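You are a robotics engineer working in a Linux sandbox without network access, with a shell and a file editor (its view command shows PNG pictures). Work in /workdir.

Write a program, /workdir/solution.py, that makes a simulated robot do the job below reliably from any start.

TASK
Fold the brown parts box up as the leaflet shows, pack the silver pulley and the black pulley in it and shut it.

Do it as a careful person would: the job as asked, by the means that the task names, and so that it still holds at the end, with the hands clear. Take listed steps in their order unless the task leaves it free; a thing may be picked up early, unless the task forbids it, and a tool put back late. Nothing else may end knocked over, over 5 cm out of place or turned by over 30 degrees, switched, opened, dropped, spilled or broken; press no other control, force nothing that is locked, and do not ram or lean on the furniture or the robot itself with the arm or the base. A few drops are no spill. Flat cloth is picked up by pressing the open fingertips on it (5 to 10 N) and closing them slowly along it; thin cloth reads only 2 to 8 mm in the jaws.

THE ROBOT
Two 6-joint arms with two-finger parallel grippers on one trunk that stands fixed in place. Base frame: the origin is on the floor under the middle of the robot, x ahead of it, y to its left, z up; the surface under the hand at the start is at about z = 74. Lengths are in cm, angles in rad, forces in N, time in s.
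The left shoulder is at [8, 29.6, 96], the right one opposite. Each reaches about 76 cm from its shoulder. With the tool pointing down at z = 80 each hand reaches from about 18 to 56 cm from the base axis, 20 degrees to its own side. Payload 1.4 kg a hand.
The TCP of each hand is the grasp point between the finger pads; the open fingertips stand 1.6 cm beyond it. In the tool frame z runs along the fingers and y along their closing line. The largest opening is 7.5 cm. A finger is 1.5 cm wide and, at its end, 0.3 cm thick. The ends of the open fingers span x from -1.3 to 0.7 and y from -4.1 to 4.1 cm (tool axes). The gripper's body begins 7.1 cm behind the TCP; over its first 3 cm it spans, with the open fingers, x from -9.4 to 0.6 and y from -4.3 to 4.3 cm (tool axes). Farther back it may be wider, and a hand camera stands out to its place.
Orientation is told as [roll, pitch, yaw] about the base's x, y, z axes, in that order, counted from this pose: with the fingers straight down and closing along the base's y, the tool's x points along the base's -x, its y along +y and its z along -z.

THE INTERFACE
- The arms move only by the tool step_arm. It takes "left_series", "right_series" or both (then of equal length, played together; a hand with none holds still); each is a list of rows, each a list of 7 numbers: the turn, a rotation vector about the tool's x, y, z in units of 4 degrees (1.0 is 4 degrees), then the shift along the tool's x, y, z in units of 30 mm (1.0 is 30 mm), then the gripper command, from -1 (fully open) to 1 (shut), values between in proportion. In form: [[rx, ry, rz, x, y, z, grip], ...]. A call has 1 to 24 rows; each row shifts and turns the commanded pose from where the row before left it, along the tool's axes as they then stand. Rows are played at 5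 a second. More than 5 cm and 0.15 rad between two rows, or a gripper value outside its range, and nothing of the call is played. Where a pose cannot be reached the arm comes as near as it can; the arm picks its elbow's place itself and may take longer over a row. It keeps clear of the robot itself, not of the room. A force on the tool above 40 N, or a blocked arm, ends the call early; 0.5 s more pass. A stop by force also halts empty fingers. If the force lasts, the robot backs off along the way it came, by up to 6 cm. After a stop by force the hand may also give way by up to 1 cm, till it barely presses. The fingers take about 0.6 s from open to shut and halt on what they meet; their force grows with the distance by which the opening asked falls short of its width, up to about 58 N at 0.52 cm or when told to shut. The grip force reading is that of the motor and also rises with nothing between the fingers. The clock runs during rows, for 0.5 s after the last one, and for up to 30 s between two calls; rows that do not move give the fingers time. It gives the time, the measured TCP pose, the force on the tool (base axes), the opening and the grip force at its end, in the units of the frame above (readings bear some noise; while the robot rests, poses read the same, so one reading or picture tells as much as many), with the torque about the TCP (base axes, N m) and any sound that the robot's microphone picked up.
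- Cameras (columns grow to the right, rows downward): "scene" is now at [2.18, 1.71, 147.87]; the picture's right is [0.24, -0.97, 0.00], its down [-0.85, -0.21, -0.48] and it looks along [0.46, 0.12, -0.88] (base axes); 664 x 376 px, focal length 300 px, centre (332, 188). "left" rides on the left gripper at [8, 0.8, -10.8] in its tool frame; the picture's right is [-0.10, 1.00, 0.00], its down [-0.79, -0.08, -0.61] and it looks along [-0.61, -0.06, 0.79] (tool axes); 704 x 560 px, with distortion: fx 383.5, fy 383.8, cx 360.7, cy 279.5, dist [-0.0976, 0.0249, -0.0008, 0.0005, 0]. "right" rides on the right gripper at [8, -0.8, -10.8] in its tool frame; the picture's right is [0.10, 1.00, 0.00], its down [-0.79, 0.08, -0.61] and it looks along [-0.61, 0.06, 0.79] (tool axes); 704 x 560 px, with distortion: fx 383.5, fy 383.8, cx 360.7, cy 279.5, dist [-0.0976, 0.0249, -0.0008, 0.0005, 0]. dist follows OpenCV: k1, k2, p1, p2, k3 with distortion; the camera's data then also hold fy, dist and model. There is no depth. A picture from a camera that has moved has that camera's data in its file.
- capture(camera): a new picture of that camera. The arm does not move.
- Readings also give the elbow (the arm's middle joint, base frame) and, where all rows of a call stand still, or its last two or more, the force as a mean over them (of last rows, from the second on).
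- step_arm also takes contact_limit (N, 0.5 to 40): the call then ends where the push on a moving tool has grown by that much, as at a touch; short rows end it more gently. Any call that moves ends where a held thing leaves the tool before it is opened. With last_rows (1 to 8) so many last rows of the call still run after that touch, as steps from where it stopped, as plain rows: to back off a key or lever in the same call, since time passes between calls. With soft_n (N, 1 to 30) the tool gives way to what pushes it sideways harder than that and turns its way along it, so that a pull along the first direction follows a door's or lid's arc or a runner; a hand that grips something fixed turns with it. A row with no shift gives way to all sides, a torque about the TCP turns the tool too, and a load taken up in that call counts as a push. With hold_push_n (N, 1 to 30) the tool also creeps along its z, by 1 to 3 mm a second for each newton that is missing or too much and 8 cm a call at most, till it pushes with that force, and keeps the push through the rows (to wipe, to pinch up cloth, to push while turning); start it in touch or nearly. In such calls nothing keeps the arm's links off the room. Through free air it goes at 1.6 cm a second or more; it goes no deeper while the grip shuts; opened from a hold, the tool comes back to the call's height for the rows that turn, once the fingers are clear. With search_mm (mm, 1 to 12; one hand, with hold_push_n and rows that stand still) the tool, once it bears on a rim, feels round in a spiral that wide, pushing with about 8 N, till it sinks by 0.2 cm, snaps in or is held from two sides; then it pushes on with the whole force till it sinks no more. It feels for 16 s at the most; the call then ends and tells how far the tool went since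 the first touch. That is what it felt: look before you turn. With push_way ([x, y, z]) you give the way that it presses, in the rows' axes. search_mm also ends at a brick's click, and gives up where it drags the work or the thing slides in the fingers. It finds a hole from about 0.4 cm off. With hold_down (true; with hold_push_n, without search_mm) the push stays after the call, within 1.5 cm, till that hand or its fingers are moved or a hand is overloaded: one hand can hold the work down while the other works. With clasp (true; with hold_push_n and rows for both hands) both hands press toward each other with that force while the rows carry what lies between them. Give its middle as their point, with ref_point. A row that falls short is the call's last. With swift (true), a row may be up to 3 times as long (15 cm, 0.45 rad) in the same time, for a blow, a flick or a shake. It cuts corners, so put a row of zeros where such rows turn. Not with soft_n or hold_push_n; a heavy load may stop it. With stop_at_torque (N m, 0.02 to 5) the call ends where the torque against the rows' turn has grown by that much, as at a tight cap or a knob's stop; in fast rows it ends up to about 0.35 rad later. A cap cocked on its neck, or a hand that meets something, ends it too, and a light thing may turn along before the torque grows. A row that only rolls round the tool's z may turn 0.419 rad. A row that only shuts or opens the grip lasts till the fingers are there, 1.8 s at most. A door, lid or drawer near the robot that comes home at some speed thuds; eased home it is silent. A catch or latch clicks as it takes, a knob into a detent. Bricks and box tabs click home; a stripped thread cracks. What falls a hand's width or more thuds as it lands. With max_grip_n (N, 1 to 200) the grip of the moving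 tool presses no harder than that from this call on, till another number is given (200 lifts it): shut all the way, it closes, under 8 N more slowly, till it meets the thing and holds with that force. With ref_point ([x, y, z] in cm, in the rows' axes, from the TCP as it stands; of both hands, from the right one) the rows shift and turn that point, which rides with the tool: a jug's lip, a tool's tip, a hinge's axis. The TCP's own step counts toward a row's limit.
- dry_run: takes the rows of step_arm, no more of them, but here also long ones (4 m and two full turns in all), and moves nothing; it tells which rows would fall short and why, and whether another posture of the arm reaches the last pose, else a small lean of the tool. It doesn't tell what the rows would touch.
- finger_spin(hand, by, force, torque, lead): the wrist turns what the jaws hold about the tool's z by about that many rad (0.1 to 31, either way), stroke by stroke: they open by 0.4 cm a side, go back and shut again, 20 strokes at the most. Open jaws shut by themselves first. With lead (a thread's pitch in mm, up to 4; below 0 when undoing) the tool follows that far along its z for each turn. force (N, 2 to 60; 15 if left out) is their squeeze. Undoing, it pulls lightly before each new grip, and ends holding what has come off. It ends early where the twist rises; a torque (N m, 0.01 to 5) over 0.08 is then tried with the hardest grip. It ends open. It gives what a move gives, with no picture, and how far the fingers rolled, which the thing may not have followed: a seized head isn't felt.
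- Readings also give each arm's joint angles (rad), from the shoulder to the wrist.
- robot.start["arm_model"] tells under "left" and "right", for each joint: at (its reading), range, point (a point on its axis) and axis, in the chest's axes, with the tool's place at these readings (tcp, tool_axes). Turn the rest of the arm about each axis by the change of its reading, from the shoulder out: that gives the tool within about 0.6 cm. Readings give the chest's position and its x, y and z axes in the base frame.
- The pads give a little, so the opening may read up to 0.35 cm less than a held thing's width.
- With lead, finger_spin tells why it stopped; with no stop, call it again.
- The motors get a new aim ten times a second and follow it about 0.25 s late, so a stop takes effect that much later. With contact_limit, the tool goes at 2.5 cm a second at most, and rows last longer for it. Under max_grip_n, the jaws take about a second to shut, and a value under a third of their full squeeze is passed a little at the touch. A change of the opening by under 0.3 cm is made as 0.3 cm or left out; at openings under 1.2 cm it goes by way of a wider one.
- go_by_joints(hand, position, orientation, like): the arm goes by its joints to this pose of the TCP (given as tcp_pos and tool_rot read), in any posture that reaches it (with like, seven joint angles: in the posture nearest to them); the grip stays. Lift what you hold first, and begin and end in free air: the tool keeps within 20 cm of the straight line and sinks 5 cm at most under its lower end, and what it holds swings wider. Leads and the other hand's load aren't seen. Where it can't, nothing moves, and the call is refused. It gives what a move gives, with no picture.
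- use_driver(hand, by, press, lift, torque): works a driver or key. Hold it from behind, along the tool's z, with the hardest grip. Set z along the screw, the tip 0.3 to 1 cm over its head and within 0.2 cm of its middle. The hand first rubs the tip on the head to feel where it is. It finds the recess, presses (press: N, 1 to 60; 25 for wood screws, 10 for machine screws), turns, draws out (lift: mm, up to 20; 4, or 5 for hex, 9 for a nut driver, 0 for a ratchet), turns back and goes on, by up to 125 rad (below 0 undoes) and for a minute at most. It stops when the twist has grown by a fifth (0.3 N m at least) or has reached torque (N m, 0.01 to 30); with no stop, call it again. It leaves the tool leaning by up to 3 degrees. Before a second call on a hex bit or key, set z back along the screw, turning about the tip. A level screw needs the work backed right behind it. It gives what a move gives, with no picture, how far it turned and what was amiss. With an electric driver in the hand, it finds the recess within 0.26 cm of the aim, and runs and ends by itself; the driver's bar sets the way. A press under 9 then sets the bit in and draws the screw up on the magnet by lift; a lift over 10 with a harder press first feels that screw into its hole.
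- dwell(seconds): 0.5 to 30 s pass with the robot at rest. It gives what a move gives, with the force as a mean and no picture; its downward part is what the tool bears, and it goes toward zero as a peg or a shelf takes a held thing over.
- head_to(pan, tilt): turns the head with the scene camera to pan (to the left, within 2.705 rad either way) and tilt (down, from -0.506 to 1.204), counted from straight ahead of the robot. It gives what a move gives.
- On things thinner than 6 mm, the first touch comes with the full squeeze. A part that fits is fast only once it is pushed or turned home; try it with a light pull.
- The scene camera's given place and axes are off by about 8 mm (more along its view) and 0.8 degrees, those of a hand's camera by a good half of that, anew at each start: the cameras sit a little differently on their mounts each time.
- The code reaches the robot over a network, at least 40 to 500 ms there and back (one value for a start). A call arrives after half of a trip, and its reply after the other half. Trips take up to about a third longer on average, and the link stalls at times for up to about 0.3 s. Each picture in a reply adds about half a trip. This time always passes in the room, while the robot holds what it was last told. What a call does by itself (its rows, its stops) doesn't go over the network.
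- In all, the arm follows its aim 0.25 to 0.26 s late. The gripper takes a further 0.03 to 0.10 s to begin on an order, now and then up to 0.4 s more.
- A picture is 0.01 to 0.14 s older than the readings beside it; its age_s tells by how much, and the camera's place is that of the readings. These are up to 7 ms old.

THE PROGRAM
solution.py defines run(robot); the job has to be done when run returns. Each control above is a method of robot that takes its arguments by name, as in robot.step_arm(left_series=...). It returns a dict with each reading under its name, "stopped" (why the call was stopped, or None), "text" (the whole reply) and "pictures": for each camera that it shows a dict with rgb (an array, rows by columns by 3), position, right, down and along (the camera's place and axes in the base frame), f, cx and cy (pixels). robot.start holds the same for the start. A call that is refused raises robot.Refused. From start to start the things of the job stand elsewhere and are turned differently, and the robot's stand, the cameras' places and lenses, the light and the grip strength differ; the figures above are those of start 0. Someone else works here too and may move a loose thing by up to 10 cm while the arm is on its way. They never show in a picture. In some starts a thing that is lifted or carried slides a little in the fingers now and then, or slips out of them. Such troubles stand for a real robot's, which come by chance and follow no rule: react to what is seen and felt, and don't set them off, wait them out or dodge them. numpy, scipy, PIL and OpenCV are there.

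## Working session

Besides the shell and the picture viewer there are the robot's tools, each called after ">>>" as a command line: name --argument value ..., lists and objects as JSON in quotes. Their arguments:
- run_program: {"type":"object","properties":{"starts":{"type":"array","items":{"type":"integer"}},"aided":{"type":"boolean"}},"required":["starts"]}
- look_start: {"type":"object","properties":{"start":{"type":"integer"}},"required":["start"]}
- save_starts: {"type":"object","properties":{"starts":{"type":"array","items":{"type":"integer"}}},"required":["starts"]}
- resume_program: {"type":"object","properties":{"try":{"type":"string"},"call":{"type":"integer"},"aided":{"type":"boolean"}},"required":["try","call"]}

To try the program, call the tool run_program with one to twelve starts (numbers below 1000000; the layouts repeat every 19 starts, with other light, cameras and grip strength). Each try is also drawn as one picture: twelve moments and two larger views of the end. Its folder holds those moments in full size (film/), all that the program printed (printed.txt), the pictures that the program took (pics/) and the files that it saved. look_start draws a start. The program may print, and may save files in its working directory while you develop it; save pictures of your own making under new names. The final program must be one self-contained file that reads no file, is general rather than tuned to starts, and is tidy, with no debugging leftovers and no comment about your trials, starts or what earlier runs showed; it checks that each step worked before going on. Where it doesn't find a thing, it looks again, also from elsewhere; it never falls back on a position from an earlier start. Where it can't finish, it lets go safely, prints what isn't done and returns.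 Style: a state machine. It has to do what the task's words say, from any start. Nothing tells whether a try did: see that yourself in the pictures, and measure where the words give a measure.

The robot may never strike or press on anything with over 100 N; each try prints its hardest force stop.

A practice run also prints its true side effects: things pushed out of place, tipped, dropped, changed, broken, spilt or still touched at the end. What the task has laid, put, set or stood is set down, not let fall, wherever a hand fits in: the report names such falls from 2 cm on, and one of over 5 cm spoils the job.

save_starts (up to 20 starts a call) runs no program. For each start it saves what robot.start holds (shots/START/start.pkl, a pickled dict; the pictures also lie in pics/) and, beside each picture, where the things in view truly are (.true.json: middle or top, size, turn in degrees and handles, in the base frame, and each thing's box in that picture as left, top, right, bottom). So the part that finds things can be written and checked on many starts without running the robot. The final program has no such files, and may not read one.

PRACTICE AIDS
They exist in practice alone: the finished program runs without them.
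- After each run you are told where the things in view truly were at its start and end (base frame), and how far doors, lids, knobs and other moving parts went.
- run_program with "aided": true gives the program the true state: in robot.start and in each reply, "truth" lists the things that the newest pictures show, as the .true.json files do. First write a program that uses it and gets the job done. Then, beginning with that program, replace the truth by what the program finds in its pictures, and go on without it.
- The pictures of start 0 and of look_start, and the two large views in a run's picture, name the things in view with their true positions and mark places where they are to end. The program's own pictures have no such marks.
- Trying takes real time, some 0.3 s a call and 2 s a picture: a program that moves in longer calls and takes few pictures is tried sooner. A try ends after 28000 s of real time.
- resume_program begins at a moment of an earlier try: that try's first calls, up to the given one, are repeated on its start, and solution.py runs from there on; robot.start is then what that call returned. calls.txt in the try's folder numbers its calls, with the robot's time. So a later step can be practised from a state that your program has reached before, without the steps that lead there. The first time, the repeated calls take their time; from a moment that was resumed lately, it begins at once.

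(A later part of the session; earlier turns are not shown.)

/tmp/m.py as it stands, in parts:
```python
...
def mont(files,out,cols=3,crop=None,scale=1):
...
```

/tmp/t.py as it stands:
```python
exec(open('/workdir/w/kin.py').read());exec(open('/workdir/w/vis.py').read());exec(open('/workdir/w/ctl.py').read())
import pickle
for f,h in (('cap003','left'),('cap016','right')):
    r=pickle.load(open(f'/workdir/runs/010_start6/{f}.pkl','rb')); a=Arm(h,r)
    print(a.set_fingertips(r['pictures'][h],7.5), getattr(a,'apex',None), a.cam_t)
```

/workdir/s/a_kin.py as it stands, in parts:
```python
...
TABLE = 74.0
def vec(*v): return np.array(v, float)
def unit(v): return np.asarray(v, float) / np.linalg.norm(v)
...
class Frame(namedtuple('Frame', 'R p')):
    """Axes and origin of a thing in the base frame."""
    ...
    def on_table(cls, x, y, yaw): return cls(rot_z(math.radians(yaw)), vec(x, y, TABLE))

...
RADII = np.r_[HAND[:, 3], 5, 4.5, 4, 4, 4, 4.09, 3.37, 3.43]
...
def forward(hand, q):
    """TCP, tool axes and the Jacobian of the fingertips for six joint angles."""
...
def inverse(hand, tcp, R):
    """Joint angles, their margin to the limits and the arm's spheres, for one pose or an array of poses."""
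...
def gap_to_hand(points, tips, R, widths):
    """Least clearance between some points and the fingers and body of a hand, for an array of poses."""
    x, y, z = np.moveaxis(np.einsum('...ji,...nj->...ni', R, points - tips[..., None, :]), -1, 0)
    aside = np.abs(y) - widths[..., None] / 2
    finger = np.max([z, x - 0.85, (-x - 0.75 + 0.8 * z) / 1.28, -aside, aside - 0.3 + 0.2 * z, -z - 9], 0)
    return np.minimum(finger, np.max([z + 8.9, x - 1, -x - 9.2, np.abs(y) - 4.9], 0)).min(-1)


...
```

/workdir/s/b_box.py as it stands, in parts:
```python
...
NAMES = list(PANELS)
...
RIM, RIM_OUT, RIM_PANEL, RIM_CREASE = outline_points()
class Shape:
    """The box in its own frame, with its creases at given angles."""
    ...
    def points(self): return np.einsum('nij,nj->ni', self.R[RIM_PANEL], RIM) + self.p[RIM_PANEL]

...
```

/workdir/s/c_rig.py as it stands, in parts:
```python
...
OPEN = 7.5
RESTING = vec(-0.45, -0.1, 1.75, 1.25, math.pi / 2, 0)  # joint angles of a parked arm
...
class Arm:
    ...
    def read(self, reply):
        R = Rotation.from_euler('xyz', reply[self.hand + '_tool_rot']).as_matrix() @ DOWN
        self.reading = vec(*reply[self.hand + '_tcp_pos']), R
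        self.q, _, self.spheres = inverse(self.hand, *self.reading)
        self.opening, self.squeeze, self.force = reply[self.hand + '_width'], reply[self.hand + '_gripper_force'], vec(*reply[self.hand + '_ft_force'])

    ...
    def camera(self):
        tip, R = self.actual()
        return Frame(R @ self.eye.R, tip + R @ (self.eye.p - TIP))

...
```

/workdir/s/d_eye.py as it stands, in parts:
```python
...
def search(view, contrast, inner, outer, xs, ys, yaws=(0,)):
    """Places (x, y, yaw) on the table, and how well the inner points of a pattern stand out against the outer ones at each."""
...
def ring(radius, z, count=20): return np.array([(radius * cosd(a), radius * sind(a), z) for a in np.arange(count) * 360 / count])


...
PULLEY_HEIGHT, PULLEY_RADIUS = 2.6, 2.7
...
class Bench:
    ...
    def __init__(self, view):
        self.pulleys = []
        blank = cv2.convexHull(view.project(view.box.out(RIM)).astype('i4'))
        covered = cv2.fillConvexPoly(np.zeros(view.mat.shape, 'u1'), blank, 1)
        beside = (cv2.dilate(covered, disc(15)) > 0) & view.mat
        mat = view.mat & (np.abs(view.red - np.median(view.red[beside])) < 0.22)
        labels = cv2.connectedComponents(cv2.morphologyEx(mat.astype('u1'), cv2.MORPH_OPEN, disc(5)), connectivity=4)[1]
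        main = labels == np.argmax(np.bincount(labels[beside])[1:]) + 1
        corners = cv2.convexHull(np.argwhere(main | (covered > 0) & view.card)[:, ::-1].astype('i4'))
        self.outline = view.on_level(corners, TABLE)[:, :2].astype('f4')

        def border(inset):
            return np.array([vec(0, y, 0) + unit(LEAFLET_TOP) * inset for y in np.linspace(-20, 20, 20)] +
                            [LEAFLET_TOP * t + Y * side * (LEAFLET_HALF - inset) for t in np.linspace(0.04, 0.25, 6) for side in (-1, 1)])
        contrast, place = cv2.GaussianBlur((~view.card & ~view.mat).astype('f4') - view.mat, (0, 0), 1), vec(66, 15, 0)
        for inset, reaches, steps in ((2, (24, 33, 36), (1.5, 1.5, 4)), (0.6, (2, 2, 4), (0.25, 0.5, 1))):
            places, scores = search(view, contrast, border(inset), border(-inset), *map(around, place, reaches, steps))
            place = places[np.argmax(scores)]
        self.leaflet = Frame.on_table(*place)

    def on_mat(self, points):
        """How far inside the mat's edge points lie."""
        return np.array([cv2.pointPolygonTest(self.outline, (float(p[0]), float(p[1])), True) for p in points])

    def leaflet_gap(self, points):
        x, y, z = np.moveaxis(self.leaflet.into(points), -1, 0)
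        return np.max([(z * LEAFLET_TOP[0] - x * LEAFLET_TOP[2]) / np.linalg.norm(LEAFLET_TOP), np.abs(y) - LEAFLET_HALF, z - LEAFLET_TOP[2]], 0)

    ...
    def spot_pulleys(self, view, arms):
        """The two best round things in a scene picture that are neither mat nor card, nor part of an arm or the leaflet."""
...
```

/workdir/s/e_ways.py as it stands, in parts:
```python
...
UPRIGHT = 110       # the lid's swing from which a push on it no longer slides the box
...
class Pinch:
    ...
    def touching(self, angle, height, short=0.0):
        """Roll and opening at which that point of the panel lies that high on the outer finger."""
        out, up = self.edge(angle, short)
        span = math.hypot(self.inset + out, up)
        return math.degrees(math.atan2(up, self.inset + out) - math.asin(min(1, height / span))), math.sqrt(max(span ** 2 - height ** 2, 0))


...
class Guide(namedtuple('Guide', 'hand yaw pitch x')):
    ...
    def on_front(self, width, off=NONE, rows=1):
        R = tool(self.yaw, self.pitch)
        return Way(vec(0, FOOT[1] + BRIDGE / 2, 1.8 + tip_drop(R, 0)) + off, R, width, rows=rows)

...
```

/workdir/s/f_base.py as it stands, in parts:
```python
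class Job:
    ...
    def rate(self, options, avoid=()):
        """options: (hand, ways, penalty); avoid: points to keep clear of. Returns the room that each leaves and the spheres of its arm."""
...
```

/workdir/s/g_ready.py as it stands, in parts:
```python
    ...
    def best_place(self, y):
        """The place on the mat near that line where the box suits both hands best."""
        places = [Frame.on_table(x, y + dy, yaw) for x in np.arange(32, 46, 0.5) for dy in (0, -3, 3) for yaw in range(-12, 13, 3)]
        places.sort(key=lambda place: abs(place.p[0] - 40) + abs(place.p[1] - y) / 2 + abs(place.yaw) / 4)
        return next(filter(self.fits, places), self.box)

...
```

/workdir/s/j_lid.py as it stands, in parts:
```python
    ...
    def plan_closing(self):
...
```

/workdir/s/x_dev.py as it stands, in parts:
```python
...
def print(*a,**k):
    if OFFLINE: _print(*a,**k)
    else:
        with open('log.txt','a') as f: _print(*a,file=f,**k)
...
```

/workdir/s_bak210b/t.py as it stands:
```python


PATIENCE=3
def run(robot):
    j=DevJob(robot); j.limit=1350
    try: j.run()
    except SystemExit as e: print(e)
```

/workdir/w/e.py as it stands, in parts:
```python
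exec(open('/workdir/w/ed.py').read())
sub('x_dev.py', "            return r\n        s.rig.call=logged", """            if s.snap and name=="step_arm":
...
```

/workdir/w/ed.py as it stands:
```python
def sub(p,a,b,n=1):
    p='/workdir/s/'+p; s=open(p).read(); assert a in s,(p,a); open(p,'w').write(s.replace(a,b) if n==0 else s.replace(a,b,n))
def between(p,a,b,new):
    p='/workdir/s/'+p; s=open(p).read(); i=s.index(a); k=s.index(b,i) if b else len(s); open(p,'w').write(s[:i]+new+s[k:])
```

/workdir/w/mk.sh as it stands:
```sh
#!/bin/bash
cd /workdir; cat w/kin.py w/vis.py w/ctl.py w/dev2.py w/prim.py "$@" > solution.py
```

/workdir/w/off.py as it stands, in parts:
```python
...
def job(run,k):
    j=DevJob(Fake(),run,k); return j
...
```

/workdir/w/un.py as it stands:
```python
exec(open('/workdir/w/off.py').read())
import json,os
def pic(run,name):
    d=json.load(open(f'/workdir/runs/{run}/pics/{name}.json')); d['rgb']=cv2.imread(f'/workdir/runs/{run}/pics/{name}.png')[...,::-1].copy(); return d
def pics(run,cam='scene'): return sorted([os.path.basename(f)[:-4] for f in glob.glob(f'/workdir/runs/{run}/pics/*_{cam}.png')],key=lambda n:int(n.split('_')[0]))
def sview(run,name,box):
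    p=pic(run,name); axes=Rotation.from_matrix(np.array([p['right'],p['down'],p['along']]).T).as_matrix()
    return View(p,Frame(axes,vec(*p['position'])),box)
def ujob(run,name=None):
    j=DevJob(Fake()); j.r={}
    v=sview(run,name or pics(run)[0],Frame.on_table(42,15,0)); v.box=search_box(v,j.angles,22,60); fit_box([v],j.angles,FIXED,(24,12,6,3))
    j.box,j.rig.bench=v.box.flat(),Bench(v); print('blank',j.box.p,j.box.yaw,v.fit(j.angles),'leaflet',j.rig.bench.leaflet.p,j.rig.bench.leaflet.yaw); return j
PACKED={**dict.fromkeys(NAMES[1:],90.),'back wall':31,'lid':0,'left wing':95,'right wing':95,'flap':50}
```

```bash
cd /workdir; sed -n '/def spot_pulleys/,$p' s/g_ready.py; cat > /tmp/b.py <<'E'
exec(open('/workdir/w/un.py').read())
P=pics('210_start39')[:8]; print(P)
ims=[]
for n in P[2:7:2]:
    j=ujob('210_start39',n); v=sview('210_start39',n,j.box)
    for h,a in j.arms.items(): a.spheres=inverse(h,*forward(h,RESTING)[:2])[2]
    dark = v.rgb[..., 0] < 0.45 * v.level
    contrast = cv2.GaussianBlur((~v.mat & (~v.card | dark | (v.red > 0.35))).astype('f4'), (0, 0), 0.7)
    places, scores = search(v, contrast, np.r_[ring(0.8, 2.4, 6), ring(2, 2.4)], ring(4.2, 1.6), np.arange(16, 80, 0.5), np.arange(-50, 50, 0.5))
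    for _ in range(5):
        i=np.argmax(scores); top=vec(*places[i,:2],TABLE+PULLEY_HEIGHT); sight = top + np.outer(np.arange(60), unit(v.camera.p - top))
        print(places[i],'%.2f'%scores[i],'mat %.1f'%j.rig.bench.on_mat([top])[0],'leaf %.1f'%j.rig.bench.leaflet_gap(sight).min(),[(cdist(sight, a.spheres) - RADII).min().round(1) for a in j.arms.values()]); scores[np.linalg.norm(places[:, :2] - places[i,:2], axis=1) < 4] = 0
    ims.append(v.rgb)
mont(ims[:2],2)
E
python3 /tmp/b.py
```

```text
    def spot_pulleys(self, view=None):
        """Note where the pulleys lie that have not been set down in the box."""
        if view is None:
            self.rig.rest()
        places = self.rig.bench.spot_pulleys(view or self.view('scene'), self.arms.values())
        self.note('pulleys', places)
        if len(places) < 2:
            raise Setback('a pulley is not in sight')

        def near(place, seat): return np.linalg.norm(place - self.box.out(seat)[:2]) < 3
        self.seats = [seat for seat in self.seats if any(near(place, seat) for place in places)]
        self.rig.bench.pulleys = [place for place in places if not any(near(place, seat) for seat in self.seats)]

    def grasp_at(self, place, upright):
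        """The best hand and tool axes for a pulley at a place, and their worth."""
        grasps = [(hand, tool(yaw, pitch)) for hand in SIGN for yaw in range(-180, 180, 15) for pitch in ((0, -10, 10) if upright else (0, -15, -28, -40, 15, 28))]
        options = [(hand, [Way(self.box.into(vec(*place, TABLE) + grip_offset(R) + Z * dz), self.box.R.T @ R, OPEN) for dz in (0, 8)],
                    0.15 * abs(R[2, 0]) + 0.15 * (hand == 'left')) for hand, R in grasps]
        bench, loose = self.rig.bench, self.rig.bench.pulleys
        bench.pulleys = [other for other in loose if other is not place]
        others = [vec(*other, TABLE) + ring(PULLEY_RADIUS, z) for other in bench.pulleys for z in (1, PULLEY_HEIGHT)]
        worth, i = self.best(options, np.concatenate([self.obstacles(), *map(self.box.into, others)]))
        bench.pulleys = loose
        return *grasps[i], worth

    def take(self, place, upright):
        """Pick up the pulley that lies near a place by its rim."""
        bench = self.rig.bench
        bench.pulleys = [other for other in bench.pulleys if other is not place]
        hand, R, worth = self.grasp_at(place, upright)
        self.note('grasp', hand, place, R[:, 0], float(worth))
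        if worth == -np.inf:
            raise Setback('the hands do not reach a pulley')
        self.rig.park(OTHER[hand])

        def way(lift, width=None, rows=1): return Way(self.box.into(vec(*place, TABLE) + grip_offset(R) + Z * lift), self.box.R.T @ R, width, rows=rows)
        self.approach(hand, way(8, OPEN))
        for reach, least, lift in ((3, 0.1, 3.2), (1.5, 0.06, 0)):
            place = ring_place(self.view(hand), place, reach, least)
            self.note('ring', place)
            if place is None:
                raise Setback('the pulley has moved')
            self.steer(hand, [way(lift, rows=5)], tries=2, max_grip_n=200)
        self.move(hand, [way(0, 0.0, 6), way(0, 0.0, 3)], max_grip_n=45)
        self.load = hand
        self.move(hand, [way(1.5, rows=3)])
        self.note('gripped')
        self.check_load()

    def check_load(self):
        if not 4.4 < self.arms[self.load].opening < 5.7:
            raise Setback('the pulley is not in the fingers')

    def carry(self, spots):
        """Carry the pulley over the best of some spots, as low as what lies between allows. Returns the way to set it down."""
        hand, arm = self.load, self.arms[self.load]
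        (tip, R), wide = arm.goal, arm.opening + 1.4
        tops = np.r_[self.box.out(Shape(self.angles).points()), [vec(*place, TABLE + PULLEY_HEIGHT) for place in self.rig.bench.pulleys + [(0, 0)]]]
        options = []
        for spot, spin in product(spots, range(-120, 121, 15)):
            end, shares = spot + grip_offset(about(Z, spin) @ R), np.linspace(0, 1, 7)
            line = tip + np.outer(shares, end - tip)
            near = cdist(line[:, :2], tops[:, :2]) < 6 + np.linalg.norm(line[1] - line[0])
            line[:, 2] = np.clip(np.where(near, tops[:, 2] + 0.5, TABLE).max(1), TABLE, TABLE + 4.7) + 1.2 + grip_offset(R)[2]
            track = [*zip(line, shares), (end + Z * 6.5, 1), (end, 1)]
            options.append((hand, [Way(self.box.into(p), self.box.R.T @ about(Z, t * spin) @ R, wide) for p, t in track], 0.0002 * abs(spin)))
        worth, i = self.best(options, self.obstacles())
        self.note('put', float(worth), options[i][1][-1].tip)
        if worth == -np.inf:
            raise Setback('the hand does not reach a place for the pulley')
        *track, _, down = [way._replace(width=None) for way in options[i][1]]
        for stage in (track[:1], track[1:3], track[3:5], track[5:]):
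            self.steer(hand, [way._replace(rows=3) for way in stage], axes=Z)
            self.check_load()
        self.steer(hand, track[-1:], tries=2)
        return down

    def set_down(self, way):
        hand, arm = self.load, self.arms[self.load]
        self.steer(hand, [way._replace(tip=way.tip + Z * 0.8, rows=5)])
        self.move(hand, [way._replace(push=-Z * 6, rows=5), way._replace(push=-Z * 2, rows=3)])
        self.check_load()
        arm.width, self.load = arm.opening, None
        self.move(hand, [way._replace(width=arm.width + 1.4, rows=4), way._replace(tip=way.tip + Z * 6.5, rows=6)], max_grip_n=200)

    def in_the_way(self, place): return place[1] > -23 or self.grasp_at(place, True)[2] < 0.15

    def clear_away(self):
        """Put the pulleys where they are out of the way and easy to pick up."""
        bench = self.rig.bench
        for _ in range(5):
            self.spot_pulleys()
            pending = [place for place in bench.pulleys if self.in_the_way(place)]
            if not pending:
                return
            self.take(min(pending, key=lambda place: place[1]), False)
            spots = np.array([(x, y, TABLE) for x in range(30, 50, 3) for y in ((-26, -29) if self.load == 'right' else (-3, -6, -9))], float)
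            self.set_down(self.carry(spots[(bench.on_mat(spots) > 4) & (bench.gap(spots) > 7) & (cdist(spots, self.box.out(RIM)).min(1) > 5)]))
        raise Setback('the pulleys are still in the way')

    def seat_pulley(self):
        """Set the pulley in the hand down on a free seat in the box."""
        for _ in range(3):
            planned, free = self.box, [seat for seat in SEATS if seat not in self.seats]
            way = self.carry(planned.out(free))
            self.sense()
            if apart(self.box, planned) < 1.5:
                self.set_down(way)
                return self.seats.append(min(free, key=lambda seat: np.linalg.norm(way.tip - seat)))
        raise Setback('the box does not stay in place')

    def pack(self):
        """A pulley that has slipped into the box is picked up and set down like any other."""
        for _ in range(4):
            self.spot_pulleys()
            if not self.rig.bench.pulleys:
                return
            self.sense()
            self.pick([('right', [Way(seat + grip_offset(tool(yaw)) + Z * dz, tool(yaw), OPEN) for dz in (0, 6.5)], 0) for seat in SEATS[1:] for yaw in range(-180, 180, 10)],
                      'into the box', good=0.12)
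            self.take(min(self.rig.bench.pulleys, key=lambda place: np.linalg.norm(place - self.box.p[:2])), True)
            self.seat_pulley()
        raise Setback('the pulleys are not both in the box')

['000_scene', '007_scene', '008_scene', '010_scene', '011_scene', '013_scene', '014_scene', '045_scene']
blank [31.61 10.45 74.  ] 35.62492472421249 0.7403833324238399 leaflet [51.5 18.5 74. ] 0.0
[ 39.5 -12.5   0. ] 0.99 mat 22.2 leaf 12.0 [np.float64(29.1), np.float64(22.8)]
[24.5 -7.5  0. ] 0.70 mat 7.4 leaf 25.5 [np.float64(27.0), np.float64(22.9)]
[52.5 37.5  0. ] 0.62 mat 37.0 leaf 0.2 [np.float64(13.2), np.float64(42.1)]
[71.5  9.5  0. ] 0.57 mat 22.1 leaf -12.0 [np.float64(30.3), np.float64(37.5)]
[63. 10.  0.] 0.56 mat 30.6 leaf -9.3 [np.float64(27.2), np.float64(34.3)]
blank [31.61 10.45 74.  ] 35.626072036126175 0.743611875261813 leaflet [51.5 18.5 74. ] 0.0
[ 39.5 -12.5   0. ] 0.99 mat 22.2 leaf 12.0 [np.float64(29.1), np.float64(22.8)]
[24.5 -7.5  0. ] 0.70 mat 7.4 leaf 25.5 [np.float64(27.0), np.float64(22.9)]
[52.5 37.5  0. ] 0.61 mat 37.0 leaf 0.2 [np.float64(13.2), np.float64(42.1)]
[63. 10.  0.] 0.56 mat 30.6 leaf -9.3 [np.float64(27.2), np.float64(34.3)]
[64.5 43.   0. ] 0.55 mat 28.9 leaf -1.0 [np.float64(12.4), np.float64(49.4)]
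blank [31.61 10.45 74.  ] 35.620696552159814 0.7402768395571642 leaflet [51.5 18.5 74. ] 0.0
[ 39.5 -12.5   0. ] 0.99 mat -6.4 leaf 12.0 [np.float64(29.1), np.float64(22.8)]
[24.5 -7.5  0. ] 0.70 mat -3.5 leaf 25.5 [np.float64(27.0), np.float64(22.9)]
[52.5 37.   0. ] 0.61 mat 18.1 leaf 0.2 [np.float64(13.5), np.float64(41.9)]
[63. 10.  0.] 0.56 mat -6.8 leaf -9.3 [np.float64(27.2), np.float64(34.3)]
[64.5 43.   0. ] 0.55 mat 12.4 leaf -1.0 [np.float64(12.4), np.float64(49.4)]
```

View /workdir/w/a.png

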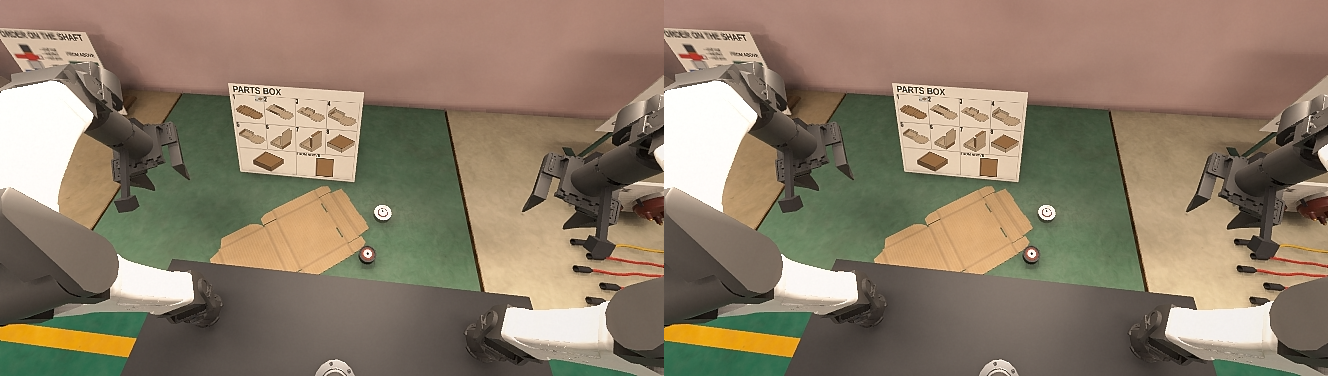

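```bash
cd /workdir && python3 - <<'E'
exec(open('/workdir/w/ed.py').read())
sub('d_eye.py',"""        main = labels == np.argmax(np.bincount(labels[beside])[1:]) + 1
""","""        touching = np.bincount(labels[beside])[1:]
        main = np.isin(labels, 1 + np.nonzero(touching > 0.2 * touching.max())[0])
""")
E
cat > /tmp/b.py <<'E'
exec(open('/workdir/w/un.py').read())
ims=[]
runs=[os.path.basename(r) for r in sorted(glob.glob('/workdir/runs/2[01]*'))]
seen=set()
for r in runs:
    k=int(r.split('start')[1])
    if k in seen or len(pics(r))<3: continue
    seen.add(k)
    for n in pics(r)[2:3]+(pics(r)[4:7:2] if k==39 else []):
        try: j=ujob(r,n)
        except Exception as e: print(r,e); continue
        v=sview(r,n,j.box)
        for h,a in j.arms.items(): a.spheres=inverse(h,*forward(h,RESTING)[:2])[2]
        o=j.rig.bench.outline[:,:2]; P=j.rig.bench.spot_pulleys(v,j.arms.values()); h=j.best_place(8)
        print('   ',r,n,'mat',o.min(0).round(),o.max(0).round(),'pulleys',P,'home',h.p[:2],round(h.yaw))
E
timeout 550 python3 /tmp/b.py | grep -v ^blank
```

```text
    200_start24 243_scene mat [ 25. -46.] [106.  31.] pulleys [array([ 30.5, -26. ]), array([ 42. , -25.5])] home [39.94  7.84] -9
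    203_start23 008_scene mat [ 23. -48.] [108.  75.] pulleys [array([ 54.5, -15.5]), array([ 34. , -13.5])] home [40.  8.] 0
    203_start26 008_scene mat [ 29. -33.] [111.  90.] pulleys [array([64.5, -7. ]), array([43. , -8.5])] home [42.5  8. ] 0
    203_start31 008_scene mat [ 13. -45.] [95. 79.] pulleys [array([ 42.5, -22.5]), array([ 27., -12.])] home [40.  8.] 0
    203_start36 008_scene mat [ 23. -34.] [101.  85.] pulleys [array([34.5, -3.5]), array([50.5, -5.5])] home [40.  8.] 0
    209_start20 009_scene mat [ 17. -40.] [95. 78.] pulleys [array([ 40.5, -12.5]), array([26.5, -8. ])] home [37.5  8. ] 0
    209_start37 008_scene mat [ 28. -53.] [107.  67.] pulleys [array([ 53.5, -22. ]), array([ 34., -15.])] home [41.5  8. ] 0
    209_start47 008_scene mat [ 15. -38.] [95. 82.] pulleys [array([54., -6.]), array([30., -6.])] home [40.  8.] 0
    209_start54 008_scene mat [ 16. -43.] [93. 78.] pulleys [array([ 27.5, -24. ]), array([ 30. , -11.5])] home [36.  8.] 0
    210_start19 008_scene mat [ 16. -32.] [94. 88.] pulleys [array([33.5, -5. ]), array([ 49. , -10.5])] home [39.5  8. ] 0
    210_start39 008_scene mat [ 15. -40.] [94. 81.] pulleys [array([ 39.5, -12.5]), array([24.5, -7.5])] home [37.  8.] 0
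    210_start39 011_scene mat [ 15. -40.] [94. 81.] pulleys [array([ 39.5, -12.5]), array([24.5, -7.5])] home [37.  8.] 0
    210_start39 014_scene mat [ 15. -40.] [94. 81.] pulleys [array([ 39.5, -12.5]), array([24.5, -7.5])] home [37.  8.] 0
    210_start41 008_scene mat [ 24. -33.] [103.  87.] pulleys [array([47.5, -7.5]), array([48.5,  1.5])] home [40.  8.] 0
    210_start52 008_scene mat [ 19. -39.] [105.  81.] pulleys [array([ 57.5, -13.5]), array([45. , -6.5])] home [40.  8.] 0
```

```bash
cd /workdir && awk '$2>2455 && $2<2527' runs/210_start39/calls.txt | tr '\n' ';'; echo; awk '$2>1775 && $2<1815' runs/210_start19/calls.txt | tr '\n' ';'; echo; grep -h "force\|NOTE" runs/209_start47/log.txt runs/209_start37/log.txt runs/208_start23/log.txt | grep -v "left the tool" | cut -c1-150 | head -20; cat > /tmp/b.py <<'E'
exec(open('/workdir/w/un.py').read())
for run,k in (('209_start37',1196),('209_start47',1025)):
  j=job(run,k); j.drag=lambda g: setattr(j,'box',g)
  for x,y in ((37,2),(40,3),(43,2),(39,-4),(39,-11)):
    j.box=Frame.on_table(x,y,0)
    try: p,g=j.plan_closing()
    except Setback as e: print(x,y,e); continue
    ways=[g.on_front(3.2,Z*7),g.on_front(0),g.on_front(OPEN,vec(0,-8,14))]
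    pts=Shape({**j.angles,'back wall':90,'lid':UPRIGHT-90}); P=pts.points()[np.isin(RIM_PANEL,[NAMES.index(n) for n in ('lid','flap','left wing','right wing')])]
    P2=Shape({**j.angles,'back wall':90,'lid':63}).points()
    print(x,y,j.box.p[:2],p[:4],tuple(g),[j.rate([(g.hand,[w],0)])[0].round(2) for w in ways],[gap_to_hand(Q,w.tip[None],w.R[None],np.array([w.width])).min().round(1) for w,Q in zip(ways,(P,P,P2))])
E
python3 /tmp/b.py | grep -v worth
```

```text
964 2455.7 s step_arm;965 2460.3 s step_arm;966 2460.4 s capture;967 2467.0 s step_arm;968 2468.0 s step_arm;969 2468.8 s step_arm;970 2472.1 s step_arm;971 2476.3 s step_arm;972 2476.4 s capture;973 2476.6 s capture;974 2479.2 s step_arm;975 2480.2 s step_arm;976 2483.2 s step_arm;977 2484.8 s step_arm;978 2486.2 s step_arm;979 2487.6 s step_arm;980 2489.1 s step_arm;981 2504.7 s dwell;982 2506.7 s step_arm;983 2507.6 s step_arm;984 2510.6 s step_arm;985 2513.5 s step_arm;986 2514.3 s go_by_joints;987 2518.5 s step_arm;988 2519.4 s go_by_joints;989 2524.8 s step_arm;990 2525.8 s step_arm;991 2526.0 s capture;
717 1778.0 s step_arm;718 1778.9 s step_arm;719 1782.3 s step_arm;720 1787.0 s step_arm;721 1787.1 s capture;722 1787.3 s capture;723 1789.6 s step_arm;724 1790.8 s step_arm;725 1792.5 s step_arm;726 1793.7 s step_arm;727 1794.9 s step_arm;728 1796.1 s step_arm;729 1797.3 s step_arm;730 1798.6 s step_arm;731 1800.4 s step_arm;732 1802.2 s step_arm;733 1804.4 s step_arm;734 1806.1 s step_arm;735 1807.3 s step_arm;736 1808.5 s step_arm;737 1809.7 s step_arm;738 1811.0 s step_arm;739 1812.3 s step_arm;
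   NOTE 174 stopped in row 4 (left hand): the arm was blocked (hand on something outside); the commanded pose is now the measured one (array([0.31, 1.
   NOTE 175 stopped in row 11 (left hand): the arm was blocked; the commanded pose is now the measured one (array([0.34, 0.99, 0.93, 1.22, 1.6 , 1.78]
   NOTE 708 heard: click, click
   NOTE 518 stopped in row 5 (left hand): the force on the tool passed its limit at 40 N (the readings are from after the stop); the commanded pose is
fold the ears: the move was cut short (stopped in row 5 (left hand): the force on the tool passed its limit at 40 N (the readings are from after the s
   NOTE 874 heard: click, click
   NOTE 693 heard: click, click
37 2 [37.  2.] ('left', 0, 55, 3) ('right', 0, -20, -3) [array([0.64]), array([0.41]), array([0.77])] [np.float64(3.0), np.float64(3.0), np.float64(4.6)]
40 3 [40.  3.] ('left', 0, 55, 6) ('right', 0, -20, -3) [array([0.87]), array([0.71]), array([0.75])] [np.float64(3.0), np.float64(3.0), np.float64(4.6)]
43 2 [43.  2.] ('left', 0, 45, 6) ('right', 0, -20, -3) [array([0.88]), array([1.01]), array([0.73])] [np.float64(3.0), np.float64(3.0), np.float64(4.6)]
39 -4 [39. -4.] ('left', 0, 55, 6) ('right', 0, -20, -3) [array([0.79]), array([0.61]), array([0.81])] [np.float64(3.0), np.float64(3.0), np.float64(4.6)]
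39 -11 [ 39. -11.] ('left', 0, 55, 6) ('right', 0, -20, -3) [array([0.79]), array([0.61]), array([0.83])] [np.float64(3.0), np.float64(3.0), np.float64(4.6)]
37 2 [37.  2.] ('left', 0, 55, 6) ('right', 0, -20, -3) [array([0.65]), array([0.46]), array([0.73])] [np.float64(2.9), np.float64(2.9), np.float64(4.7)]
40 3 [40.  3.] ('left', 0, 55, 6) ('right', 0, -20, -3) [array([0.86]), array([0.76]), array([0.71])] [np.float64(2.9), np.float64(2.9), np.float64(4.7)]
43 2 [43.  2.] ('left', 0, 45, 6) ('right', 0, -20, -3) [array([0.83]), array([1.03]), array([0.69])] [np.float64(2.9), np.float64(2.9), np.float64(4.7)]
39 -4 [39. -4.] ('left', 0, 55, 6) ('right', 0, -20, -3) [array([0.82]), array([0.66]), array([0.76])] [np.float64(2.9), np.float64(2.9), np.float64(4.7)]
39 -11 [ 39. -11.] ('left', 0, 55, 6) ('right', 0, -20, -3) [array([0.82]), array([0.66]), array([0.79])] [np.float64(2.9), np.float64(2.9), np.float64(4.7)]
```

```bash
cd /workdir; ls s; bash s/mk.sh; wc solution.py; cat s/t.py; cat s/mk.sh
```

```text
a_kin.py
b_box.py
c_rig.py
d_eye.py
e_ways.py
f_base.py
final.py
g_ready.py
h_fold.py
j_lid.py
k_states.py
mk.sh
t.py
x_dev.py
  2073  14918 122069 solution.py


def run(robot):
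    j=DevJob(robot); j.limit=2200
    for name in ('raise_front','roll_hem','press_hem'):
        def wrap(f):
            def g(*a):
                j.verbose=True
                try: return f(*a)
                finally: j.verbose=False
            return g
        setattr(j,name,wrap(getattr(j,name)))
    try: j.run()
    except SystemExit as e: print(e)
#!/bin/bash
cd /workdir; cat s/[a-w]_*.py s/x_dev.py s/t.py > solution.py; python3 -c "import ast;ast.parse(open('solution.py').read())"
```

```bash
cd /workdir; cat s/j_lid.py s/k_states.py
```

```text
    # ---- the lid

    def swing(self): return self.angles['back wall'] + self.angles['lid']

    def raise_back(self):
        """Take the lid by a wing and swing it up, so that the back wall stands; the other hand holds the floor down."""
        def way(grip, swing, width=0.0, back=0.0, rows=1, pull=0.0):
            _, side, y = grip
            wing, lid = Shape(self.angles).frame(side + ' wing'), lid_frame(swing, self.angles['lid'])
            R = lid.R @ about(Y, 8 * SIGN[side]) @ lid.R.T @ about(X, np.interp(swing, (0, 45, 75), (-10, -10, 12))) @ tool(-90)
            point = wing.out(vec(-SIGN[side] * (8.68 + 1.2), y, 0)) - Z * CARD / 2
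            return Way(lid.out(point) - R[:, 2] * back, R, width, lid.R[:, 1] * pull, rows)
        now, grips, rims = max(0, self.swing()), list(product(SIGN, SIGN, (18.5, 20, 21.5))), self.obstacles()
        options = [(g[0], [way(g, now, 4, 7)] + [way(g, swing) for swing in (now, 50, 75)] + [way(g, 42, 4, 8)], 0.01 * (g[2] - 18.5)) for g in grips]
        holds = [(hand, [Way(vec(x, y, CARD + tip_drop(R, 0)) + off, R, 0.0) for off in (-8 * R[:, 2], NONE, -2 * Z)], 0.001 * lean + 0.015 * (1 - y))
                 for hand in SIGN for R, lean in upright_tools() for x in (-4.5, 0, 4.5) for y in (-3, -1, 1)]
        i, j = self.choose(lambda: self.best_pair(options, holds, (), rims), 'the lid', 0)
        grip, hand, (holder, (_, hold, _), _) = grips[i], grips[i][0], holds[j]
        self.note('raise', grip, holder, hold.tip, hold.R[:, 2])
        self.rig.park(hand)
        self.hold_down(holder, hold, 22)
        self.hover(hand, way(grip, now, 4, 7))
        self.steer(hand, [way(grip, now, 4, rows=4)], tries=2)
        self.move(hand, [way(grip, now, rows=7)], max_grip_n=10)
        for stage in np.array_split(np.linspace(now, 75, 16), 4):
            self.steer(hand, [way(grip, swing, pull=2) for swing in stage], axes=(0.5, 0.5, 0.5))
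            self.note('held')
        self.rig.wait(15)
        self.move(hand, [way(grip, swing) for swing in np.linspace(75, 42, 7)])
        self.move(hand, [way(grip, 42, 4, rows=5), way(grip, 42, 4, 8)], max_grip_n=200)
        self.let_go(holder)
        self.rig.rest()
        self.sense(None, [('back wall', 0, 95), ('lid', -10, 20)])
        self.report('back wall', 'lid')

    def plan_closing(self):
        pushers = [Pusher(*choice, self.angles['lid']) for choice in product(SIGN, range(-120, 121, 30), (45, 55), (-6, -3, 0, 3, 6))]
        guides = [Guide(*choice) for choice in product(SIGN, (0, 180), (-20, -10, 0, 10), (-3, 0, 3))]
        alone = [(p.hand, [p.on_lid(self.swing(), 2), p.on_lid(75), p.on_lid(110)], 0) for p in pushers]
        pushing = [(p.hand, [p.on_lid(HANDOVER), p.on_wall(0)], 0.003 * (55 - p.slant) + 0.0003 * abs(p.yaw)) for p in pushers]
        guiding = [(g.hand, [g.on_front(0), g.way(HANDOVER, 3, 5), g.way(HANDOVER, 3), g.way(172), g.way(180, roll=-4)], 0.002 * abs(g.pitch)) for g in guides]

        def plan():
            cramped = 0.22 - self.worth(self.rate(alone)[0], 0)
            return self.best_pair([(hand, ways, penalty + more) for (hand, ways, penalty), more in zip(pushing, cramped)], guiding)
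        i, j = self.choose(plan, 'the lid', -0.12)
        return pushers[i], guides[j]

    def look_at_lid(self):
        """Find the box and how its lid stands, from some guesses: the creases of back wall and lid are hard to tell apart."""
        box, known, fits = self.box, self.angles, []
        for back, lid, flap in ((87, 92, 88), (48, 45, 60), (30, 0, 50)):
            self.box, self.angles = box, {**known, 'back wall': back, 'lid': lid, 'flap': flap}
            views = self.sense(None, [('lid', -10, 96), ('back wall', max(back - 20, 0), min(back + 20, 92))])
            fits.append((support(views, self.angles), self.box, self.angles))
        _, self.box, self.angles = max(fits, key=lambda fit: fit[0])
        self.report('back wall', 'lid')

    def swing_lid(self, pusher, start, end):
        for stage in np.array_split(np.linspace(start, end, 4 * math.ceil((end - start) / 18)), math.ceil((end - start) / 18)):
            self.steer(pusher.hand, [pusher.on_lid(swing) for swing in stage], axes=(0.5, 0.5, 0.5))
            self.note('held')

    def push_lid(self, pusher, guide):
        """Push the lid over from behind. Till it is past the upright, which would slide the box, the other hand holds the front wall."""
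        hand, now = pusher.hand, min(self.swing(), 140)
        start = pusher.on_lid(now, 2)
        behind = start.tip + Y * (4 * cosd(now) + 2)
        self.hover(hand, start._replace(tip=behind + Z * 6), 22, False)
        self.steer(hand, [start._replace(tip=behind), start], max_grip_n=200)
        if now < UPRIGHT - 4:
            self.approach(guide.hand, guide.on_front(3.2, Z * 7))
            self.steer(guide.hand, [guide.on_front(3.2, Z * 3.5, 4)], tries=2)
            self.steer(guide.hand, [guide.on_front(3.2, rows=4)])
            self.move(guide.hand, [guide.on_front(0, rows=7)], max_grip_n=10)
            self.swing_lid(pusher, now, UPRIGHT)
            self.move(guide.hand, [guide.on_front(3.2, rows=5), guide.on_front(3.2, Z * 4, 3), guide.on_front(OPEN, vec(0, -8, 14))], max_grip_n=200)
            now = UPRIGHT
        self.swing_lid(pusher, now, HANDOVER)
        self.angles.update({'back wall': 90, 'lid': HANDOVER - 90})

    def insist(self, hand, way, direction):
        """Trim a hand that has stopped short of a pose in that direction."""
        arm, along = self.arms[hand], self.box.R @ direction
        arm.trim = arm.trim + along * np.clip(0.8 * (self.box.out(way.tip) - arm.actual()[0]) @ along, 0, max(0, 1.2 - arm.trim @ along))

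    def tuck_flap(self, pusher, guide, lean):
        """Bend the flap in with the front finger, lead it down behind the front wall and press on the lid. Tells whether the lid went down."""
        backer, hand, arm, start = pusher.hand, guide.hand, self.arms[guide.hand], HANDOVER + 4
        for ahead, pull in ((2, 0), (1.3, 2), (0.6, 4), (0, 6), (0, 7), (0, 7), (0, 7)):
            ways = {backer: [pusher.on_wall(guide.x, push=pull, rows=3)], hand: [guide.way(start, ahead, roll=lean, pull=pull, rows=3)]}
            self.rig.move(ways, self.box)
            self.note('pull', *[self.box.into(self.arms[h].actual()[0]) - ways[h][0].tip for h in ways])
            if pull == 7:
                self.insist(backer, ways[backer][0], -Y)
                self.insist(hand, ways[hand][0], Y)
        self.mark('pulled')
        for swing in np.linspace(start + 1, 172, 7):
            ahead = np.clip(ahead + (arm.goal[0] - arm.actual()[0]) @ self.box.R[:, 1] - 0.2, -1.2, 0)
            roll = np.interp(swing, (169, 172), (lean, 17))
            self.steer(hand, [guide.way(swing, ahead, roll=roll, pull=7, rows=2)], axes=Z)
            self.insist(hand, guide.way(swing, roll=roll), Y)
            self.note('down', swing, ahead, self.box.into(arm.actual()[0]) - guide.way(swing, roll=roll).tip, arm.trim)
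        self.mark('tucked')
        arm.trim, self.arms[backer].trim = arm.trim * Z, NONE
        self.rig.move({backer: [pusher.on_wall(guide.x, push=1, rows=4)], hand: [guide.way(173, 1.0, roll=14, rows=4)]}, self.box)
        for swing, ahead, roll, press in ((173, 1.8, 9, 0), (174, 2, 2, 0), (177, 2, -4, 2), (180, 2, -6, 6), (180, 2, -6, 14)):
            self.steer(hand, [guide.way(swing, ahead, roll=roll, press=press, rows=4)], axes=Y)
        gap = (arm.actual()[0] - arm.goal[0])[2]
        print(f'  the pressed lid stands {gap:.1f} cm over its place')
        self.mark('pressed')
        return -1.5 < gap < 0.5

    def close_lid(self):
        """One hand pushes the lid over from behind and then backs the box. The other takes the lid over and tucks its flap in,
        whose spring keeps the lid shut."""
        pusher, guide = self.plan_closing()
        backer, hand, x = pusher.hand, guide.hand, guide.x
        self.rig.park(hand)
        self.push_lid(pusher, guide)
        self.approach(hand, guide.way(HANDOVER, 3, 5), 18)
        self.steer(hand, [guide.way(HANDOVER + 2, 3, rows=5)], tries=2, max_grip_n=200)
        self.move(backer, [pusher.on_lid(HANDOVER, 2), pusher.on_wall(x, vec(0, 2, 5))])
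        self.steer(backer, [pusher.on_wall(x, Y * 1.2, rows=4), pusher.on_wall(x, Y * 0.3, rows=3)])
        self.mark('backed')
        self.tucked = self.tuck_flap(pusher, guide, guide.LEAN)
        for lean in (22, 16):
            if not self.tucked:
                self.arms[hand].trim = NONE
                self.steer(hand, [guide.way(170, 3, roll=0, rows=4), guide.way(HANDOVER + 3, 3, roll=lean, rows=7)], tries=2)
                self.tucked = self.tuck_flap(pusher, guide, lean)
        self.move(backer, [pusher.on_wall(x, Y * 1.5, rows=3), pusher.on_wall(x, vec(0, 4, 9))])
        self.rig.wait(15)
        self.let_go(hand)
        self.rig.rest()
        self.look_at_lid()

    # ---- the states

    def learn_hands(self):
        self.calibrate_scene()
        for hand in SIGN:
            self.calibrate(hand, 9)

    def centre(self):
        self.home = self.best_place(8)
        self.note('home', self.home.p, self.home.yaw, self.rig.bench.leaflet.p, self.rig.bench.leaflet.yaw)
        self.slide_to(self.home)
        self.calibrate_scene()
        for hand in SIGN:
            self.calibrate(hand, 4)

    def raise_sides(self):
        for name in ('right side', 'left side'):
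            self.crease(name, 85, 155)

    def fold_ears(self):
        for name in EARS:
            self.repeat(lambda: self.fold_ear(name), lambda: self.angles[name] > 76, f'the {name} does not stay in')
            self.mark(name)

    def bend_hem(self):
        self.crease('wall top', 68, 138)

    def close_front(self):
        self.crease('front wall', 20, 85)
        self.repeat(self.lock, lambda: self.angles['front wall'] > 82, 'the front wall does not lock')

    def fold_lid_panels(self):
        self.crease('flap', 56, 108)
        for name in ('right wing', 'left wing'):
            self.crease(name, 84, 165)
            self.bend(name, 165)
            self.tried.clear()

    def stand_back_wall(self):
        if self.lid_is_flat():
            self.home = self.best_place(3)
            self.slide_to(self.home)
        self.repeat(self.raise_back, lambda: self.swing() > 18, 'the back wall does not stay up')

    def shut(self):
        self.repeat(self.close_lid, lambda: self.swing() > (168 if self.tucked else 177), 'the lid does not stay shut')

    def repeat(self, step, done, trouble):
        for _ in range(3):
            if not done():
                step()
        if not done():
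            raise Setback(trouble)

    def withdraw(self):
        """Set down what is held, and draw both hands back from whatever they touch."""
        with suppress(Setback):
            if self.load:
                self.check_load()
                tip, R = self.arms[self.load].actual()
                self.set_down(Way(self.box.into(vec(*tip[:2], TABLE + grip_offset(R)[2])), self.box.R.T @ R))
        self.load = None
        for hand in sorted(SIGN, key=lambda hand: self.arms[hand].width == OPEN):
            if self.arms[hand].actual()[0][2] < TABLE + 22:
                with suppress(Setback):
                    self.rig.retreat(hand)
        self.rig.rest()

    def take_stock(self, state, panels):
        if state == 'shut the lid':
            self.look_at_lid()
        elif self.rig.bench:
            self.sense(None, [('back wall', 0, 95), ('lid', -10, 20)] * (state == 'raise the back wall'))
        for name in panels:
            self.inspect(name)

    def run(self):
        """Go through the states. After a setback the hands draw back, look at the box anew and take the same state up again."""
        state, setbacks, begun = 'survey', 0, self.rig.clock
        while state and setbacks <= PATIENCE and self.rig.clock < begun + LONGEST:
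            step, panels, after = STATES[state]
            print(f'{self.rig.clock:.0f} s: {state}')
            try:
                if setbacks:
                    self.withdraw()
                    self.take_stock(state, panels)
                step(self)
                state, setbacks, begun, self.tried = after, 0, self.rig.clock, []
                self.mark(f'> {state}')
            except Setback as setback:
                print(f'  setback: {setback}')
                setbacks += 1
                self.mark('setback')
        with suppress(Setback):
            self.withdraw()
        print('not done: ' + ', '.join(list(STATES)[list(STATES).index(state):]) if state else 'the pulleys are packed and the box is shut')


SIDES = ['left side', 'right side']
LID_PANELS = ['flap', 'left wing', 'right wing']
# name: what is done, the panels that are looked at anew after a setback, the next state
STATES = {
    'survey': (Job.survey, [], 'learn the hands'),
    'learn the hands': (Job.learn_hands, [], 'clear the pulleys away'),
    'clear the pulleys away': (Job.clear_away, [], 'centre the blank'),
    'centre the blank': (Job.centre, [], 'raise the sides'),
    'raise the sides': (Job.raise_sides, SIDES, 'fold the ears'),
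    'fold the ears': (Job.fold_ears, SIDES, 'bend the hem'),
    'bend the hem': (Job.bend_hem, ['wall top'], 'close the front'),
    'close the front': (Job.close_front, ['front wall'], 'fold the flap and wings'),
    'fold the flap and wings': (Job.fold_lid_panels, LID_PANELS, 'raise the back wall'),
    'raise the back wall': (Job.stand_back_wall, [], 'pack the pulleys'),
    'pack the pulleys': (Job.pack, [], 'shut the lid'),
    'shut the lid': (Job.shut, [], None),
}
```

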